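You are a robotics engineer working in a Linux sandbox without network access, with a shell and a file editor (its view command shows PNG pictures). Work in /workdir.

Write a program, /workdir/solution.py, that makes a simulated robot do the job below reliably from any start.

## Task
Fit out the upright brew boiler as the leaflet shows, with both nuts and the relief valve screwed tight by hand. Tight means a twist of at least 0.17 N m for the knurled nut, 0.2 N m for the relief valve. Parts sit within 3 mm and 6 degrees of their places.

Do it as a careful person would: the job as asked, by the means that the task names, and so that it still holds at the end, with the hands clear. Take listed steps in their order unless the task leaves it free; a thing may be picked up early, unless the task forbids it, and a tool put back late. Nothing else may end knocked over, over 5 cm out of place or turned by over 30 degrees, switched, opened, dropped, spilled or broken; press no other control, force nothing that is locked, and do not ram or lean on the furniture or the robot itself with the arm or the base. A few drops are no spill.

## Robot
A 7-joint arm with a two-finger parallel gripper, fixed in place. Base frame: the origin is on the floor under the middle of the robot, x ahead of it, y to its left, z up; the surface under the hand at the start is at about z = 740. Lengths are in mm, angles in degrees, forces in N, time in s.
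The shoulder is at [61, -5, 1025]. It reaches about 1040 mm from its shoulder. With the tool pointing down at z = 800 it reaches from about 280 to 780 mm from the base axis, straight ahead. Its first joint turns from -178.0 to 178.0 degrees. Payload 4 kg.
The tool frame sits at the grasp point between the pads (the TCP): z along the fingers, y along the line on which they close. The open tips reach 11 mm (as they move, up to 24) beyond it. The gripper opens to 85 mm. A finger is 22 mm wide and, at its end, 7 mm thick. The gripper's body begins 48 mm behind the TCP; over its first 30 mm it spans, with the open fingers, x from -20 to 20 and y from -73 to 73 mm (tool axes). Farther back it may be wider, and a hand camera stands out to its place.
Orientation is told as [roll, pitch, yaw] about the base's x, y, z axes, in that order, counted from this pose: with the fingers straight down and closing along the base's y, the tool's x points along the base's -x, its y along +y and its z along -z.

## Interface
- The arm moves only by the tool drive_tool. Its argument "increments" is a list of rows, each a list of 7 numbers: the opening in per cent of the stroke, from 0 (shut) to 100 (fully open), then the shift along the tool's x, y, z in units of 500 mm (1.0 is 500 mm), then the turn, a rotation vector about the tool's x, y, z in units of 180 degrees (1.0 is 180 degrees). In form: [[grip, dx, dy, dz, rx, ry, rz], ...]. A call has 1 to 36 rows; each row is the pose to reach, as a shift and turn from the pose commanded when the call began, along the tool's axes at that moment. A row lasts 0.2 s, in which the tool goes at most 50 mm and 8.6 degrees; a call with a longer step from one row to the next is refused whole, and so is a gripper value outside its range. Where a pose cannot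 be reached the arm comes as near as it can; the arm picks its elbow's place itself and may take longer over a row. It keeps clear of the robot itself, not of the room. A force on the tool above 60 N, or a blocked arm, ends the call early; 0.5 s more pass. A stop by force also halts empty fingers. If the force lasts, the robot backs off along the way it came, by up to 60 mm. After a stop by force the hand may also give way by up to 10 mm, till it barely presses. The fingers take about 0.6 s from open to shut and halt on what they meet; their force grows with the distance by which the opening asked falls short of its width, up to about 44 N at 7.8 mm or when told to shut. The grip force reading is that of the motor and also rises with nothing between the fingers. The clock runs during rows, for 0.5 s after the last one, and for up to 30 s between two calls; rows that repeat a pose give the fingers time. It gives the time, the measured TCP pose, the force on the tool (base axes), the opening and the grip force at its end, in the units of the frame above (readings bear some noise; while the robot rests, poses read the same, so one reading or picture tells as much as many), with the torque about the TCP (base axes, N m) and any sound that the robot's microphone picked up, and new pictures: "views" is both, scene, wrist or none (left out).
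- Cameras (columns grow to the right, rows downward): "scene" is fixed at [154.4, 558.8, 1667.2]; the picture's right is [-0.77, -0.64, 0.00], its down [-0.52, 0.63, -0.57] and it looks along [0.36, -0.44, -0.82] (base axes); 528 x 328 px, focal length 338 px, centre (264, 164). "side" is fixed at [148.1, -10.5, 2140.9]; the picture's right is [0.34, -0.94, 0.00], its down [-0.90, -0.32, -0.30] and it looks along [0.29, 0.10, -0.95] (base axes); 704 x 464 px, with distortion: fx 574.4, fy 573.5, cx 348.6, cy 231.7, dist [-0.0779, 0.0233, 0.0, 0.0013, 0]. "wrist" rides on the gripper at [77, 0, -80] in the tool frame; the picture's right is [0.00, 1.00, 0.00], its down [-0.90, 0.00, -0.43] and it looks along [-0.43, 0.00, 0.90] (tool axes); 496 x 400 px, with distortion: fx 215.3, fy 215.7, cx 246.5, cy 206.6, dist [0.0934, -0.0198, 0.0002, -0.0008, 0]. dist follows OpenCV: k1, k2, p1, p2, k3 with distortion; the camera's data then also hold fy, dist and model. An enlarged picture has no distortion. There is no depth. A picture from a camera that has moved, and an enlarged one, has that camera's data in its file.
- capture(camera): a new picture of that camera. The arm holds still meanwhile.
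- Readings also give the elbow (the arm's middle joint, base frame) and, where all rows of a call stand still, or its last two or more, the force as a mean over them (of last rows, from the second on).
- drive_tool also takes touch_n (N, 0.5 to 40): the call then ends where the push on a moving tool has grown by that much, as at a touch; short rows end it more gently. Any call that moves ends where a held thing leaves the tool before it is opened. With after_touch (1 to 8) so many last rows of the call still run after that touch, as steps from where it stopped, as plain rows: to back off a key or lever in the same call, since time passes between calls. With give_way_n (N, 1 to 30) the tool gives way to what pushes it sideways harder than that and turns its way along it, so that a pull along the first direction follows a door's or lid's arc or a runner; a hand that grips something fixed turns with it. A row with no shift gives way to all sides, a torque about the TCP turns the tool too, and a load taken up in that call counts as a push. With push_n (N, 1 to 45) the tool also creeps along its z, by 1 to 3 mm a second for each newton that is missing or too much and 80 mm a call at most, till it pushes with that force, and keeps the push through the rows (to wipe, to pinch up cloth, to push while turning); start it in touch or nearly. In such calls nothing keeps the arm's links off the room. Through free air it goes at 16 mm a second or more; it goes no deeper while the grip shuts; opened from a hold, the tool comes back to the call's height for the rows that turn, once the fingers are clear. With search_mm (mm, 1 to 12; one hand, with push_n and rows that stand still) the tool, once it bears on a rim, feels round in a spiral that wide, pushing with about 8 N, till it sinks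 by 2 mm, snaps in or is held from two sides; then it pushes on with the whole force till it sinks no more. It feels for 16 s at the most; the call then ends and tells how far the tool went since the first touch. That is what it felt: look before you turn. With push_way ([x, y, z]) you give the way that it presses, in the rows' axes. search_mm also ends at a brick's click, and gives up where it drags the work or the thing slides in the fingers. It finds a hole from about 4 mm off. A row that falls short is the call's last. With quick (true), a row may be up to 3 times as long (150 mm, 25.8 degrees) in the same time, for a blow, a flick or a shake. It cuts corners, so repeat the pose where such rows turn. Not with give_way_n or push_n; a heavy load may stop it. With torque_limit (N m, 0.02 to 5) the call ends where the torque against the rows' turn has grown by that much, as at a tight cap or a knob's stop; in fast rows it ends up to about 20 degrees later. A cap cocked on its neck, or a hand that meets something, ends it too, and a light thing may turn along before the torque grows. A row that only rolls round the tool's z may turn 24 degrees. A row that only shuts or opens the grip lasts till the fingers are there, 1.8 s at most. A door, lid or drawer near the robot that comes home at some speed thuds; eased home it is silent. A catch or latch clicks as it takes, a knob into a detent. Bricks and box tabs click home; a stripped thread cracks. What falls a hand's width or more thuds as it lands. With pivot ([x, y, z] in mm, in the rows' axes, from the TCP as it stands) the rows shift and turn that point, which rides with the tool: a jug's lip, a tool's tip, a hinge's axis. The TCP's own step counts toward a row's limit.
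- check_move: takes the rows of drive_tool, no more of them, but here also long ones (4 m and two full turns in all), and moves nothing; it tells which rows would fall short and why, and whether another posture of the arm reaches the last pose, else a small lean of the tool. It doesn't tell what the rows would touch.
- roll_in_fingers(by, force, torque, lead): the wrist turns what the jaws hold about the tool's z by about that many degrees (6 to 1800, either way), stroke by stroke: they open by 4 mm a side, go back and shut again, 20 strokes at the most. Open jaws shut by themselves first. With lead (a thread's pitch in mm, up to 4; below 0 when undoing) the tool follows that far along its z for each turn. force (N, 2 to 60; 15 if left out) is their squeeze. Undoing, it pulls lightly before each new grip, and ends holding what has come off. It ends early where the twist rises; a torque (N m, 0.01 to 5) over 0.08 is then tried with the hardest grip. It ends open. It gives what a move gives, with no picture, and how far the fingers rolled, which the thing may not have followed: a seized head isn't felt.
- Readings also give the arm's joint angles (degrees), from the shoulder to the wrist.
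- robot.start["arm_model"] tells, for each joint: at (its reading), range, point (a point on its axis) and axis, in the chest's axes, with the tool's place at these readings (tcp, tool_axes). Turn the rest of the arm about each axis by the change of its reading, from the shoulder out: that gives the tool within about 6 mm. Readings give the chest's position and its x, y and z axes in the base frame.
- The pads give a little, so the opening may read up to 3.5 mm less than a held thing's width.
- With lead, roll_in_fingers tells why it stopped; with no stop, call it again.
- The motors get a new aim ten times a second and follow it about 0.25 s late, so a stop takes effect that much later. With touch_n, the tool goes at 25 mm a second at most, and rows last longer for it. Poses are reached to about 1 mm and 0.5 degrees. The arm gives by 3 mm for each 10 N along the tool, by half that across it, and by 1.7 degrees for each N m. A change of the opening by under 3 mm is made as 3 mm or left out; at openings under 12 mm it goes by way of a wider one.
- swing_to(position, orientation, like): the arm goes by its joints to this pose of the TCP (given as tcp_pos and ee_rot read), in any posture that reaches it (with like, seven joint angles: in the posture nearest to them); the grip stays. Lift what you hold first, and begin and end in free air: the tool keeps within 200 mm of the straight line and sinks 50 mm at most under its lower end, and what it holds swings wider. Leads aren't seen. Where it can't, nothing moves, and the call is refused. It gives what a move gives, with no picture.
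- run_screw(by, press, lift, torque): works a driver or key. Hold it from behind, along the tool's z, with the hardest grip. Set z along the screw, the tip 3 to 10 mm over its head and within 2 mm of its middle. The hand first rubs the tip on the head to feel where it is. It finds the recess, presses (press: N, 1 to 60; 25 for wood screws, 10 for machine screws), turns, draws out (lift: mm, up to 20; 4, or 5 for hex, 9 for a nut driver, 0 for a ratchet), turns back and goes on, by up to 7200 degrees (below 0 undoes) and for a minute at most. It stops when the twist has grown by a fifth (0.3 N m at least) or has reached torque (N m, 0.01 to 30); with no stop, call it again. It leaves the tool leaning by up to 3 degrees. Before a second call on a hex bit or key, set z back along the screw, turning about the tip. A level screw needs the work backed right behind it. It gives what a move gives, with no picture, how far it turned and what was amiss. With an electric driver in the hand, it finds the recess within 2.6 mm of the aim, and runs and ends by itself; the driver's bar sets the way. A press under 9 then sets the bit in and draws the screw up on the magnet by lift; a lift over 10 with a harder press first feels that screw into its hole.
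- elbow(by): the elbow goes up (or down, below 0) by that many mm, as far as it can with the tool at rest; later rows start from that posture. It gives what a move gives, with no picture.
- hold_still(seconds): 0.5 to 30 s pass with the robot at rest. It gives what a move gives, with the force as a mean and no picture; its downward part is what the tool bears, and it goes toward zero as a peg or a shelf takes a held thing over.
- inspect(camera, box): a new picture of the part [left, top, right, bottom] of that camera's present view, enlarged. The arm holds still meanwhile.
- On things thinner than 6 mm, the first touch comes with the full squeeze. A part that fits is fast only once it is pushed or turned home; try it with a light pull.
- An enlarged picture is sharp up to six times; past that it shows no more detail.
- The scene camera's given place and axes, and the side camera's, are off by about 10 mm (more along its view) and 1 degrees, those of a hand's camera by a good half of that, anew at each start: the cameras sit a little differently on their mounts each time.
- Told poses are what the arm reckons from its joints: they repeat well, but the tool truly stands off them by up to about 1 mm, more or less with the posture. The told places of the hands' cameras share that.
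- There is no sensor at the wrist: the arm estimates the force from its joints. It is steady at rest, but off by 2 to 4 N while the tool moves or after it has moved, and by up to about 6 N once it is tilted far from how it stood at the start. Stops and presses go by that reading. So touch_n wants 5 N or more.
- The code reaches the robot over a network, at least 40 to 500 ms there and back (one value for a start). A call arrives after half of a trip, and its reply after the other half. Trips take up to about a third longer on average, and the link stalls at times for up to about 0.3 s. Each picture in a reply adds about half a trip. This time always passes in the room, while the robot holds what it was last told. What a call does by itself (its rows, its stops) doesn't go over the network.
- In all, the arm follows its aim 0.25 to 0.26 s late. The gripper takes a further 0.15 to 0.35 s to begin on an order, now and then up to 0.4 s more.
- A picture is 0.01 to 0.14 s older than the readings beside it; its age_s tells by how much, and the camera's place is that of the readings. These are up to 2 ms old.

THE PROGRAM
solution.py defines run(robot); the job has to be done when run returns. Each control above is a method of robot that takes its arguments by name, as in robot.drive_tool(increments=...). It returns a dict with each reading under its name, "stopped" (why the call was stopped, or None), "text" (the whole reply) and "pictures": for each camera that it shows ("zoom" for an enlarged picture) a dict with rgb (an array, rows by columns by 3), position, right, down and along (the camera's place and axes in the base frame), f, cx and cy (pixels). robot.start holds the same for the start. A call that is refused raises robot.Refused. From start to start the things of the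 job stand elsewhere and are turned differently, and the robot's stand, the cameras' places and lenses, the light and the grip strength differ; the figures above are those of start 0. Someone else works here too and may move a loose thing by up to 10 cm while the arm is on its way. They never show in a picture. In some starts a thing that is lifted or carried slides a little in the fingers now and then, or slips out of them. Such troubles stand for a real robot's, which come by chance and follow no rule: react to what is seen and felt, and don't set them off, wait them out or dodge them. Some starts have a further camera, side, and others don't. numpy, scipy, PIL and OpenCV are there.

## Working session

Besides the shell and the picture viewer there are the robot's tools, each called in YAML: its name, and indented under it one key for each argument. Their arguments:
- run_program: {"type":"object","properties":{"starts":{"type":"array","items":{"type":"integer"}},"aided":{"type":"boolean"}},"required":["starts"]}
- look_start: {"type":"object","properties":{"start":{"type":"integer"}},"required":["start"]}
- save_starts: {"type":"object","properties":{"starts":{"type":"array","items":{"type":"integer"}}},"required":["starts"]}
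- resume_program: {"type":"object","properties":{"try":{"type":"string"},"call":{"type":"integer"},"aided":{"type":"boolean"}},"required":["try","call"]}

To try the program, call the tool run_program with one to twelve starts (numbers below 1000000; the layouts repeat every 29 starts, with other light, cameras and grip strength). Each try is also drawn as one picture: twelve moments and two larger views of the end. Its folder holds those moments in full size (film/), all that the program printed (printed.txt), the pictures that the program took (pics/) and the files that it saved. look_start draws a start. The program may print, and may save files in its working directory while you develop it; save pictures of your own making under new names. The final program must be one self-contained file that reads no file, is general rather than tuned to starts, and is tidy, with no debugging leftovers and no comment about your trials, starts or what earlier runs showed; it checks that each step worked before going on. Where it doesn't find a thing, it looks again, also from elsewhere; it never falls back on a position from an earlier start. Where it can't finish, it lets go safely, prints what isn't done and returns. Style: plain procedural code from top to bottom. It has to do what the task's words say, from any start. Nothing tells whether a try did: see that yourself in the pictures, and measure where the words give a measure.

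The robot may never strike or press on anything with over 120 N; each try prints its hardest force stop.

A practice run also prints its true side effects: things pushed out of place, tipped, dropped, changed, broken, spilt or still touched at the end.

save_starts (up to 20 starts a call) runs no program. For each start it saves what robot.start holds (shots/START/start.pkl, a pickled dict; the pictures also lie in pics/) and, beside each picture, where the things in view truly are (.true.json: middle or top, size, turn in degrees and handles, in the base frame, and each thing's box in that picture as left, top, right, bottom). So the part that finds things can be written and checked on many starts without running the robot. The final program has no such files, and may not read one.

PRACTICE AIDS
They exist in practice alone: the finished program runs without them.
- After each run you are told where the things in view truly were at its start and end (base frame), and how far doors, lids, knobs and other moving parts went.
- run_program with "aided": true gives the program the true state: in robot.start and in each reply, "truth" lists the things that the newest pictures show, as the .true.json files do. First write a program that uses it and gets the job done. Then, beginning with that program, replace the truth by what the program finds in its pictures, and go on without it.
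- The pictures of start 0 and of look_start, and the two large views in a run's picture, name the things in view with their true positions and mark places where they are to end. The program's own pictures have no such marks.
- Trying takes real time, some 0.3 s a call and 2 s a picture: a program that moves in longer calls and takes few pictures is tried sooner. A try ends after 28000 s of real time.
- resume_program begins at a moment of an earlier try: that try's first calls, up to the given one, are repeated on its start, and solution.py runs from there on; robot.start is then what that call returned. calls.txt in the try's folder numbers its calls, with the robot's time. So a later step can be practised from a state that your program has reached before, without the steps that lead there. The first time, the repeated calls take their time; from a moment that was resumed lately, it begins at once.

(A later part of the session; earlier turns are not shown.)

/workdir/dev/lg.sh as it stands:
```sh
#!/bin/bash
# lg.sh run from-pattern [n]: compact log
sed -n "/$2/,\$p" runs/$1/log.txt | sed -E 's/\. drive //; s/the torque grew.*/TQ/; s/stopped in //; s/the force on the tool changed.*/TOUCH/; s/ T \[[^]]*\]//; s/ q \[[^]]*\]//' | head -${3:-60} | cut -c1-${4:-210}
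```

View /workdir/tmp/m.png

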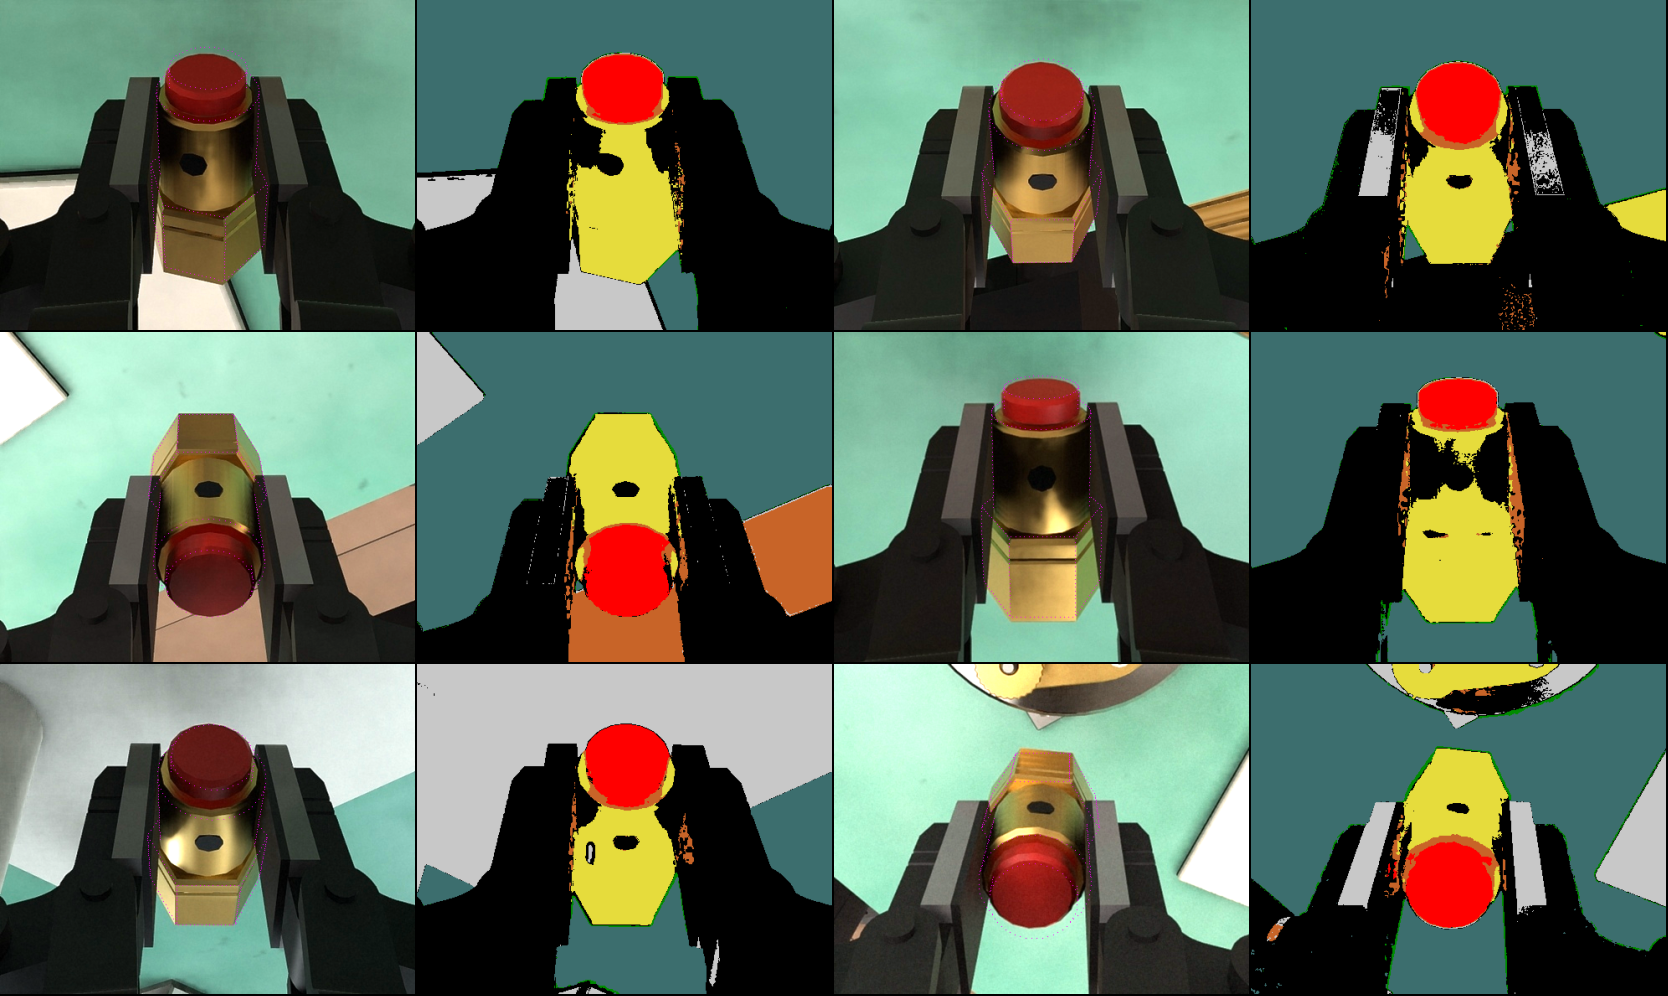

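```bash
cd /workdir; for s in 0 1 2 3 5 17; do echo == $s; grep -B1 "held moved" runs/011_start$s/log.txt | grep -v '^--' | paste - - | sed -E 's/^ *[0-9.]+ #[0-9]+ +fit ([a-z ]+) \[.*support ([0-9.]+).*held moved/\1 \2/' | cut -c1-230; done; dev/lg.sh 011_start5 "581.9 #302     > pick" 9
```

```text
== 0
gasket 0.75 [0.1 0.2 0.9] [ 0.   0.1 -0.2] world [558.7 231.7 996. ] yaw 21.4 tilt 0.5 truth [([559.0, 232.0, 996.0], -159.0, 1)]
heating element 0.79 [-0.1  0.4  0. ] [ 0. -0. -0.] world [555.7 231.7 958.9] yaw 21.1 tilt 0.3 truth [([556.0, 231.0, 956.0], 21.0, 0)]
first nut 0.50 [-0.3 -0.   0.1] [-0.  0.  0.] world [528.  205.4 992.1] yaw 21.0 tilt 0.3 truth [([528.0, 206.0, 992.0], 84.0, 0), ([393.0, 314.0, 746.0], 101.0, 0)]
first nut 0.43 [0.1 0.6 0.5] [-1.4  2.4 -0.6] world [618.8  90.9 991.1] yaw 22.0 tilt 2.5 truth [([554.0, 188.0, 884.0], 72.0, 0), ([619.0, 91.0, 991.0], -92.0, 1)]
thermostat probe 0.61 [-0.3 -0.2 -0.1] [-0.  0.  0.] world [516.7 130.7 971.3] yaw -39.1 tilt 0.2 truth [([517.0, 130.0, 972.0], -158.0, 1)]
copper washer 0.56 [-0.8 -0.5 -0.2] [ 0.  0. -0.] world [619.7  89.7 991. ] yaw 20.8 tilt 0.6 truth [([619.0, 91.0, 992.0], -58.0, 3)]
== 1
gasket 0.86 [ 0.3 -0.7  0.3] [ 0.   0.  -0.3] world [544.6 118.1 967.4] yaw 121.1 tilt 0.3 truth [([545.0, 118.0, 968.0], -59.0, 1)]
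heating element 0.48 [ 0.1 -0.1  0.2] [0. 0. 0.] world [532.2 113.2 939. ] yaw 120.3 tilt 0.4 truth [([532.0, 113.0, 935.0], -60.0, 0)]
first nut 0.57 [ 0.  -0.5  0.1] [ 0.   0.  -0.1] world [529.5 193.  972.1] yaw -59.6 tilt 0.3 truth [([530.0, 193.0, 973.0], 45.0, 0), ([500.0, 411.0, 754.0], -34.0, 0)]
first nut 0.58 [0.2 0.6 0.2] [-0.  -0.   0.1] world [582.3  75.2 969.8] yaw -59.8 tilt 0.2 truth [([621.0, 191.0, 884.0], 32.0, 0), ([583.0, 75.0, 970.0], -79.0, 0)]
thermostat probe 0.71 [-0.4 -0.1 -0.1] [ 0.  0. -0.] world [557.9 224.  951.9] yaw -179.2 tilt 0.2 truth [([558.0, 223.0, 952.0], 121.0, 0)]
copper washer 0.75 [-0.4  0.1  0.8] [-0.7  0.1 -0.7] world [555.7 223.7 971.2] yaw -58.7 tilt 0.5 truth [([556.0, 223.0, 972.0], -60.0, 0)]
relief valve 0.52 [-0.6 -0.3 -0.4] [-0.  -0.   0.4] world [447.  -24.9 786.8] yaw -156.1 tilt 92.7 truth [([447.0, -25.0, 788.0], -95.0, 93)]
relief valve 0.60 [ 0.2 -0.1 -0.2] [ 0.  -0.  -0.4] world [ 464.9 -260.8  774.5] yaw -32.3 tilt 92.8 truth [([465.0, -260.0, 775.0], 59.0, 93)]
relief valve 0.48 [ 0.1  0.  -0.2] [ 0.  -0.   0.5] world [ 460.3 -265.   786.5] yaw -60.5 tilt 93.0 truth [([461.0, -265.0, 787.0], 60.0, 93)]
relief valve 0.57 [ 0.1  0.  -0. ] [ 0.  -0.   0.1] world [ 520.7 -332.6  784.6] yaw 24.2 tilt 0.1 truth [([520.0, -333.0, 785.0], 145.0, 1)]
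relief valve 0.71 [ 0.6 -0.2 -0.1] [ 0.  -0.   0.4] world [529.1 192.1 967.2] yaw -59.0 tilt 0.2 truth [([530.0, 191.0, 969.0], 61.0, 1)]
== 2
gasket 0.86 [-1.   0.4  0.2] [0.  0.  0.2] world [507.   70.1 985.4] yaw 130.7 tilt 0.2 truth [([507.0, 70.0, 986.0], -49.0, 0)]
heating element 0.67 [-0.1 -0.2 -0. ] [ 0.  -0.   0.1] world [504.7  72.3 947.3] yaw 130.8 tilt 0.3 truth [([505.0, 73.0, 945.0], 131.0, 1)]
heating element 0.55 [ 0.6  0.2 -0.1] [-0.  -0.1 -0.2] world [506.3  71.7 948.8] yaw 130.9 tilt 0.4 truth [([505.0, 72.0, 947.0], 131.0, 2)]
first nut 0.51 [0.1 0.2 0. ] [-0. -0.  0.] world [489.7 148.9 984.1] yaw 130.9 tilt 0.1 truth [([489.0, 149.0, 984.0], -62.0, 0), ([541.0, 320.0, 754.0], -4.0, 0)]
first nut 0.58 [-0.   0.1  0.2] [-0.  0. -0.] world [569.8 203.8 979.9] yaw 131.2 tilt 0.4 truth [([553.0, 85.0, 885.0], -28.0, 0), ([570.0, 203.0, 981.0], 145.0, 0)]
thermostat probe 0.79 [-0.  -0.4 -0.1] [0.1 0.  0. ] world [619.6  65.6 961.4] yaw 131.2 tilt 0.3 truth [([620.0, 66.0, 963.0], 14.0, 0)]
copper washer 0.76 [ 0.1 -0.5  0.1] [ 0.  0. -0.] world [590.1 201.2 982.1] yaw 146.3 tilt 0.1 truth [([590.0, 201.0, 983.0], 68.0, 1)]
relief valve 0.42 [ 3.3  0.4 -6.3] [  0.4 -36.9  -1.4] world [331.1 -68.5 789.8] yaw -122.1 tilt 129.3 truth [([332.0, -68.0, 787.0], -64.0, 92)]
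relief valve 0.50 [ 0.  -0.1 -0. ] [-0.  -0.   0.1] world [ 598.6 -271.3 1056.1] yaw -50.7 tilt 142.5 truth [([599.0, -270.0, 1054.0], 6.0, 106)]
relief valve 0.44 [-0. -0. -0.] [-0. -0. -0.] world [ 599.2 -271.7 1057.2] yaw -50.6 tilt 142.2 truth [([599.0, -270.0, 1055.0], 6.0, 105)]
== 3
gasket 0.72 [-0.5 -0.4  0. ] [ 0.   0.  -0.4] world [ 531.8  322.6 1011.3] yaw -0.9 tilt 0.6 truth [([532.0, 322.0, 1012.0], -1.0, 1)]
heating element 0.80 [-0.3  0.1 -0.7] [-0.  -0.1 -0.1] world [538.6 136.3 947.1] yaw -1.4 tilt 0.3 truth [([539.0, 137.0, 945.0], 179.0, 0)]
first nut 0.52 [ 0.1 -0.4  0.1] [ 0. -0.  0.] world [539.  134.5 979.6] yaw -1.7 tilt 0.7 truth [([539.0, 135.0, 980.0], 51.0, 1), ([591.0, 370.0, 754.0], -15.0, 0)]
first nut 0.52 [ 0.3 -0.3  0. ] [-0. -0. -0.] world [592.7 162.1 978.7] yaw -1.6 tilt 0.4 truth [([515.0, 253.0, 884.0], 42.0, 0), ([593.0, 162.0, 979.0], -13.0, 0)]
thermostat probe 0.63 [-0.   0.1 -0.1] [-0.  0.  0.] world [454.8 213.4 959.3] yaw -61.3 tilt 0.6 truth [([455.0, 213.0, 961.0], 174.0, 0)]
copper washer 0.65 [0.2 0.3 1. ] [-0.4  0.8  0.5] world [518.6 137.2 977.4] yaw -1.7 tilt 0.6 truth [([519.0, 138.0, 978.0], -92.0, 0)]
relief valve 0.75 [ 0.3 -0.5 -0.2] [-0.  -0.1 -0.2] world [ 558.7 -109.4  795.9] yaw -105.1 tilt 90.2 truth [([560.0, -109.0, 796.0], -45.0, 92)]
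relief valve 0.74 [ 0.1 -0.1 -0.1] [-0. -0. -0.] world [ 552.1 -284.1  785.3] yaw 90.1 tilt 0.3 truth [([553.0, -284.0, 784.0], 150.0, 3)]
relief valve 0.69 [0.9 0.6 0.3] [ 0.1 -0.1 -0.4] world [466.6 174.1 975.5] yaw -1.0 tilt 0.4 truth [([467.0, 174.0, 976.0], 119.0, 1)]
== 5
gasket 0.84 [0.3 0.  0.1] [ 0.  -0.   0.6] world [633.4 151.5 979.1] yaw 77.2 tilt 0.5 truth [([633.0, 152.0, 980.0], -103.0, 1)]
heating element 0.73 [ 0.2 -0.6 -0. ] [-0.  -0.  -0.4] world [632.4 152.6 942.4] yaw -101.6 tilt 0.4 truth [([633.0, 152.0, 940.0], -102.0, 0)]
first nut 0.64 [ 0.7 -0.3  0.2] [-0.   0.  -0.1] world [699.4  82.7 961.8] yaw 77.6 tilt 0.2 truth [([699.0, 83.0, 963.0], -22.0, 0), ([594.0, 309.0, 754.0], -83.0, 0)]
first nut 0.65 [ 0.3 -0.1  0.1] [0. 0. 0.] world [651.5 165.1 965.9] yaw -132.3 tilt 0.7 truth [([664.0, 115.0, 884.0], -23.0, 0), ([652.0, 165.0, 967.0], 146.0, 0)]
thermostat probe 0.76 [ 0.4 -0.5  0. ] [-0.1 -0.  -0.3] world [684.5  70.3 945.6] yaw 18.0 tilt 0.5 truth [([684.0, 69.0, 947.0], -44.0, 1)]
copper washer 0.78 [-0.2 -0.9 -0. ] [-0.  0.  0.] world [671.7 196.4 974.8] yaw 47.6 tilt 0.3 truth [([672.0, 196.0, 977.0], 126.0, 0)]
relief valve 0.56 [-0.4 -0.3 -0.1] [-0.  -0.  -0.2] world [576.3 -19.9 787.1] yaw -32.4 tilt 92.9 truth [([576.0, -19.0, 788.0], 28.0, 92)]
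relief valve 0.58 [-0.  0. -0.] [-0.  -0.1  0.1] world [ 529.1 -315.5  783.7] yaw 85.9 tilt 0.3 truth [([529.0, -316.0, 783.0], 146.0, 1)]
relief valve 0.32 [-4.1 -0.9  8.4] [-0.7  2.7  5.1] world [653.7  84.6 957.2] yaw 72.8 tilt 2.9 truth [([656.0, 86.0, 963.0], 132.0, 0)]
== 17
gasket 0.81 [0.2 0.1 0.2] [-0.  -0.1 -0.7] world [550.   78.1 988.7] yaw 78.4 tilt 0.6 truth [([550.0, 78.0, 989.0], -102.0, 1)]
 581.9 #302     > pick relief valve
 581.9 #303       n=1 g=35.0  -> [520.2, -325.4, 879.0] [0.4, 5.8, -124.2] gap 35.1 F [-0.2, 0.0, 0.1]  
 584.4 #304       n=3 g=35.0  -> [524.9, -320.6, 822.4] [-0.2, 5.7, -124.2] gap 35.1 F [0.0, -0.9, 0.0]  
 585.6 #305       n=3 g=35.0  -> [526.9, -319.1, 806.9] [0.1, 6.3, -124.2] gap 35.1 F [0.6, -0.1, 1.6]  
 586.8 #306       n=5 g=35.0 {'touch_n': 8} -> [526.9, -317.2, 788.0] [0.2, 5.8, -124.2] gap 35.1 F [0.7, -1.0, 1.6]  
 588.5 #307       n=1 g=0.0  -> [527.0, -317.2, 788.2] [0.2, 5.8, -124.2] gap 22.8 F [1.2, -1.0, 0.9]  
 589.7 #308       n=3 g=0.0  -> [526.8, -317.2, 823.3] [0.2, 5.8, -124.2] gap 22.8 F [1.6, -0.4, 0.2]  
 590.9 #308   > put_in relief valve
 590.9 #309     n=15 g=0.0  -> [655.3, 85.7, 989.3] [0.2, 6.0, -132.0] gap 22.8 F [2.2, 0.2, -1.5]  
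```

```bash
cd /workdir && ls && ls runs dev && wc -l src/*.py && cat src/1_shapes.py
```

```text
dev
pics
runs
shots
solution.py
src
start0
tmp
dev:
build.sh
colours.py
d1.py
d2.py
e1.py
e2.py
e3.py
f1.py
f2.py
f3.py
f4.py
f5.py
fit0.py
h.py
hook_collect.py
hook_log.py
lg.sh
lib0.py
lib1.py
m0.py
mont.py
sim0.py
t1.py
t2.py
t3.py
t4.py
t5.py
tl.sh
v1.py
v2.py

runs:
002_start0
003_start0
004_start0
005_start7
006_start0
007_start0
008_start1
008_start14
008_start2
008_start9
009_start1
009_start17
009_start2
009_start5
010_start1
010_start17
010_start2
010_start5
011_start0
011_start1
011_start17
011_start2
011_start3
011_start5
  251 src/1_shapes.py
  244 src/2_arm.py
  250 src/3_camera.py
  261 src/4_survey.py
  370 src/5_handling.py
 1376 total
"""Fit out the brew boiler: gasket, heating element, two nuts, probe, washer and relief valve.

Everything is found with the hand's camera. Each thing is modelled as a stack of prisms; its colour gives a
rough pose and its edges an exact one. The same models keep the hand clear of the things on the bench.
Poses are 4 x 4 matrices in the base frame, lengths are in mm and angles in degrees.
"""
from itertools import product
from types import SimpleNamespace

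import cv2
import numpy as np
from numpy.linalg import inv, norm
from scipy.spatial.transform import Rotation

state = SimpleNamespace()


class Trouble(Exception):
    """A step did not go as planned."""


# ---------------------------------------------------------------- poses

def frame(shift=(0, 0, 0), turn=(0, 0, 0)):
    pose = np.eye(4)
    pose[:3, :3], pose[:3, 3] = cv2.Rodrigues(np.radians(turn))[0], shift
    return pose


def up(height):
    return frame((0, 0, height))


def spin(angle):
    return frame(turn=(0, 0, angle))


def lean(angle):
    return frame(turn=(0, angle, 0))


def place(pose, points):
    """Points of a pose's own frame (or of a stack of poses) in the outer frame."""
    return np.asarray(points, float) @ np.swapaxes(pose[..., :3, :3], -1, -2) + (
        pose[:3, 3] if pose.ndim == 2 else pose[:, None, :3, 3])


def nudge(pose, step, about=(0, 0, 0)):
    """The pose shifted by step[:3] and turned by step[3:] about its own point, both along the outer axes."""
    pivot = place(pose, about)
    return frame(pivot + step[:3], step[3:6]) @ frame(-pivot) @ pose


def turn_of(pose):
    return Rotation.from_matrix(pose[:3, :3]).as_rotvec(degrees=True)


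def yaw_of(pose):
    return np.degrees(np.arctan2(pose[1, 0] - pose[0, 1], pose[0, 0] + pose[1, 1]))


def tilt_of(pose):
    return np.degrees(np.arccos(np.clip(pose[2, 2], -1, 1)))


def wrap(angle, period=360):
    return (angle + period / 2) % period - period / 2


DOWN = lean(180)
TABLE = 740.0


# ---------------------------------------------------------------- shapes

def circle(radius, x=0, y=0, corners=32):
    angles = np.arange(corners) * 2 * np.pi / corners
    return np.c_[x + radius * np.cos(angles), y + radius * np.sin(angles)]


def rectangle(x0, x1, y0, y1):
    return np.array([[x0, y0], [x1, y0], [x1, y1], [x0, y1]], float)


def lozenge(middle, end, reach, x=0):
    """The flange's outline: the hull of a large circle and two small ones at y = +-reach."""
    a = np.arcsin((middle - end) / reach)
    flank, tip = np.linspace(-a, a, 5), np.linspace(a, np.pi - a, 9)
    half = np.r_[middle * np.c_[np.cos(flank), np.sin(flank)], end * np.c_[np.cos(tip), np.sin(tip)] + (0, reach)]
    return np.r_[half, -half] + (x, 0)


def prism(outline, low, high, edges="top foot side", colour=None, bore=0):
    """A convex upright prism. "edges" names those that show in pictures; a "hole" is only its two rims."""
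    along = np.roll(outline, -1, 0) - outline
    sides = np.c_[along[:, 1], -along[:, 0], np.zeros(len(along))] / norm(along, axis=1)[:, None]
    middle = np.r_[outline.mean(0), (low + high) / 2]
    return SimpleNamespace(
        outline=outline, low=low, high=high, edges=edges, colour=colour, bore=bore, middle=middle,
        radius=np.hypot(norm(outline - middle[:2], axis=1).max(), (high - low) / 2),
        normals=np.r_[sides, [[0, 0, 1], [0, 0, -1]]], offsets=np.r_[(sides[:, :2] * outline).sum(1), high, -low])


def edge_samples(solid, step):
    """Rows of point, direction, the two faces' normals and whether the edge shows off the silhouette."""
    lines, count = [], len(solid.outline)
    for i, corner in enumerate(solid.outline):
        following, side = solid.outline[(i + 1) % count], solid.normals[i]
        for name, z, cap in (("top", solid.high, solid.normals[-2]), ("foot", solid.low, solid.normals[-1])):
            if solid.edges == "hole" or name in solid.edges:
                lines.append((np.r_[corner, z], np.r_[following, z], cap, cap if solid.edges == "hole" else side, 1))
        if "side" in solid.edges:
            lines.append((np.r_[corner, solid.low], np.r_[corner, solid.high], side, solid.normals[:count][i - 1],
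                          count <= 6))
    rows = []
    for start, end, one, other, crease in lines:
        n = max(1, round(norm(end - start) / step))
        rows += [np.r_[start + (end - start) * (k + 0.5) / n, (end - start) / norm(end - start), one, other, crease]
                 for k in range(n)]
    return rows


def skin_samples(solid, inset=1.0):
    """Points just under a prism's surface: in any picture they fall on the thing."""
    ring = solid.outline[::max(1, len(solid.outline) // 10)] - solid.middle[:2]
    radii = norm(ring, axis=1)[:, None]
    rings = [ring * (1 - inset / radii)] + ([ring / radii * (solid.bore + inset)] if solid.bore else [])
    half = max(0.0, (solid.high - solid.low) / 2 - inset)
    levels = np.linspace(-half, half, 1 + int(np.ceil(half / 10))) if half > 1 else [0]
    return [np.r_[point, z] + solid.middle for ring in rings for point in ring for z in levels]


def shape(solids, step=1.5, marks=(), **facts):
    """A model made of prisms. "marks" are further (points, colour) that tell it from other things."""
    bodies = [solid for solid in solids if solid.edges != "hole"]
    marks = [(skin_samples(solid), solid.colour) for solid in bodies if solid.colour] + list(marks)
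    palette = sorted({colour for _, colour in marks})
    corners = np.array([np.r_[point, z] for solid in bodies for point in solid.outline[::1 + len(solid.outline) // 16]
                        for z in (solid.low, solid.high)])
    middle = (corners.min(0) + corners.max(0)) / 2
    return SimpleNamespace(
        solids=solids, bodies=bodies, corners=corners, middle=middle, radius=norm(corners - middle, axis=1).max(),
        edges=np.array([row for solid in solids for row in edge_samples(solid, step)]), palette=palette,
        skin=np.array([point for points, _ in marks for point in points]).reshape(-1, 3),
        colours=[palette.index(colour) for points, colour in marks for _ in points], **facts)


def raised(outline, height):
    return np.c_[outline, np.full(len(outline), height)]


# The boiler's frame is on the bench under its middle, with x toward the valve's nipple.
PORT_X, STUD_Y, NIPPLE_X = -22.1, 36.0, 40.9
FLANGE_TOP, STUD_TOP, BOSS_TOP, NIPPLE_TOP = 126.0, 153.0, 127.0, 141.5
BOILER = shape([
    prism(rectangle(-84.5, 84.5, -69.5, 69.5), 0, 3.5, "top"),
    prism(circle(65.07, corners=48), 3.5, 117.7, "top"),
    prism(circle(63), 110, 120, ""),
    prism(lozenge(26.72, 12.75, 35.2, PORT_X), 120, FLANGE_TOP, "top"),
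    prism(circle(20.17, PORT_X), 120, FLANGE_TOP, "hole"),
    prism(circle(2.8, PORT_X, STUD_Y, 16), FLANGE_TOP, 151.6, "top side"),
    prism(circle(2.8, PORT_X, -STUD_Y, 16), FLANGE_TOP, 151.6, "top side"),
    prism(circle(13.6, NIPPLE_X, corners=6), 120, BOSS_TOP, "top", "brass"),
    prism(circle(5.15, NIPPLE_X, corners=24), BOSS_TOP, 141, "top", "brass")], 2.0,
    marks=[(raised(circle(60, corners=16), 118), "steel"), (raised(rectangle(-78, 78, -63, 63), 3), "steel"),
           (raised(circle(73, corners=16), 118), "bench"), (raised(rectangle(-92, 92, -62, 62), 0), "bench"),
           (raised(rectangle(-77, 77, -77, 77), 0), "bench")])

# A part's frame is at the middle of its lowest face when fitted. It looks the same after a turn of "period".
GASKET = shape([
    prism(lozenge(27, 12.4, 36), 0.4, 2.5, "top foot", "green", bore=19.5),
    prism(circle(18.7), 0.4, 2.5, "hole"),
    prism(circle(3.4, 0, STUD_Y, 16), 0.4, 2.5, "hole"),
    prism(circle(3.4, 0, -STUD_Y, 16), 0.4, 2.5, "hole")],
    colour="green", anchor=(0, 0, 1), period=180, reversible=True, tilts=(0, 20), level=4)
ELEMENT = shape([
    prism(circle(15, corners=20), 0, 70, "", "copper"),
    prism(circle(12, corners=12), 70, 86, ""),
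    prism(lozenge(26.9, 12.5, 35.9), 86.2, 94.8, "top foot", "brass"),
    prism(circle(4.4, corners=16), 94.7, 94.8, "hole"),
    prism(circle(4.3, 0, STUD_Y, 16), 86.2, 94.8, "hole"),
    prism(circle(4.3, 0, -STUD_Y, 16), 86.2, 94.8, "hole"),
    prism(circle(4.5, 18, 0, 16), 94.8, 100.5),
    prism(circle(4.5, -18, 0, 16), 94.8, 100.5),
    prism(rectangle(17.5, 18.5, -3, 3), 100.5, 108, ""),
    prism(rectangle(-18.5, -17.5, -3, 3), 100.5, 108, "")], 2.0,
    colour="brass", anchor=(0, 0, 91), period=180, reversible=False, tilts=(0, 60, 83, 105, 165), level=3)
NUT = shape([
    prism(circle(12), 0, 12, colour="brass"),
    prism(circle(3.45, corners=16), 0, 12, "hole")], 1.0,
    colour="brass", anchor=(0, 0, 6), period=0, reversible=True, tilts=(0, 30, 60, 90), level=8)
PROBE = shape([
    prism(circle(2.8, corners=12), 0, 44, "side"),
    prism(circle(7.9, corners=6), 44, 50, "top foot side", "brass"),
    prism(circle(6.93, corners=16), 50, 69.6, "top side", "blue")], 1.0,
    colour="blue", anchor=(0, 0, 60), period=60, reversible=False, tilts=(0, 60, 85), level=3)
WASHER = shape([
    prism(circle(12), 0.5, 1.7, "top foot", "copper", bore=7),
    prism(circle(6.9), 0.5, 1.7, "hole")], 1.0,
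    colour="copper", anchor=(0, 0, 1), period=0, reversible=True, tilts=(0, 25), level=6)
VALVE = shape([
    prism(circle(14.5, corners=6), 0, 19.8, colour="brass"),
    prism(circle(11.5), 19.8, 43.9, "top side", "brass"),
    prism(circle(8.6, corners=24), 43.9, 49.7, "top side", "red")], 1.0,
    colour="brass", anchor=(0, 0, 21), period=60, reversible=False, tilts=(0, 75, 93, 110, 180), level=5)

PARTS = {"gasket": GASKET, "heating element": ELEMENT, "first nut": NUT, "second nut": NUT, "thermostat probe": PROBE,
         "copper washer": WASHER, "relief valve": VALVE}

# A kitting board carries either a tube and the probe's holder, or the ribs for the gasket and the washer.
SLAB = [prism(rectangle(-85, 85, -95, 95), 3, 7.3, "top foot"), prism(rectangle(-85, 85, -95, 95), 0, 8, "")]
HOLDERS = [prism(circle(21, 45, 45), 8, 100, "top side"), prism(circle(17, 45, 45), 8, 100, "hole"),
           prism(circle(8.7, -50, 45, 16), 8, 56, "side")]
RIBS = [prism(rectangle(-49, -41, 0, 90), 8, 16, "top"), prism(rectangle(19, 61, 33, 47), 8, 16, "top")]
BOARD = shape(SLAB, 5.0)
BOARD_KINDS = [(shape(SLAB + extras, 5.0), shape(extras, 2.0)) for extras in (HOLDERS, RIBS)]

# The leaflet's own frame lies in its face: x along its lower edge, y up the slope.
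LEAFLET = shape([prism(rectangle(-210, 210, 0, 323), -3, 0, "top")], 12.0)
LEAFLET_SLOPE = frame(turn=(55, 0, 0))


def distance(things, points, radii=0.0, limit=40.0):
    """The least clearance of balls from the things, given as (shape, pose); at most "limit"."""
    radii = np.broadcast_to(radii, len(points))
    least = limit
    for model, pose in things:
        local = place(inv(pose), points)
        for solid in model.bodies:
            near = norm(local - solid.middle, axis=1) - radii < solid.radius + least
            if near.any():
                outside = local[near] @ solid.normals.T - solid.offsets
                side, cap = outside[:, :-2].max(1), outside[:, -2:].max(1)
                gaps = np.where((side > 0) & (cap > 0), np.hypot(side, cap), np.maximum(side, cap))
                least = min(least, (gaps - radii[near]).min())
    return least


def hidden(things, points, eye):
    """Which points the things hide from an eye."""
    covered = np.zeros(len(points), bool)
    for model, pose in things:
        local, local_eye = place(inv(pose), points), place(inv(pose), eye)
        for solid in model.bodies:
            room = solid.offsets - 0.2 - local @ solid.normals.T
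            rate = (local_eye - local) @ solid.normals.T
            where = room / np.where(abs(rate) < 1e-9, 1e-9, rate)
            covered |= np.where(rate <= -1e-9, where, 0).max(1) < np.where(rate > -1e-9, where, 1).min(1)
    return covered
```

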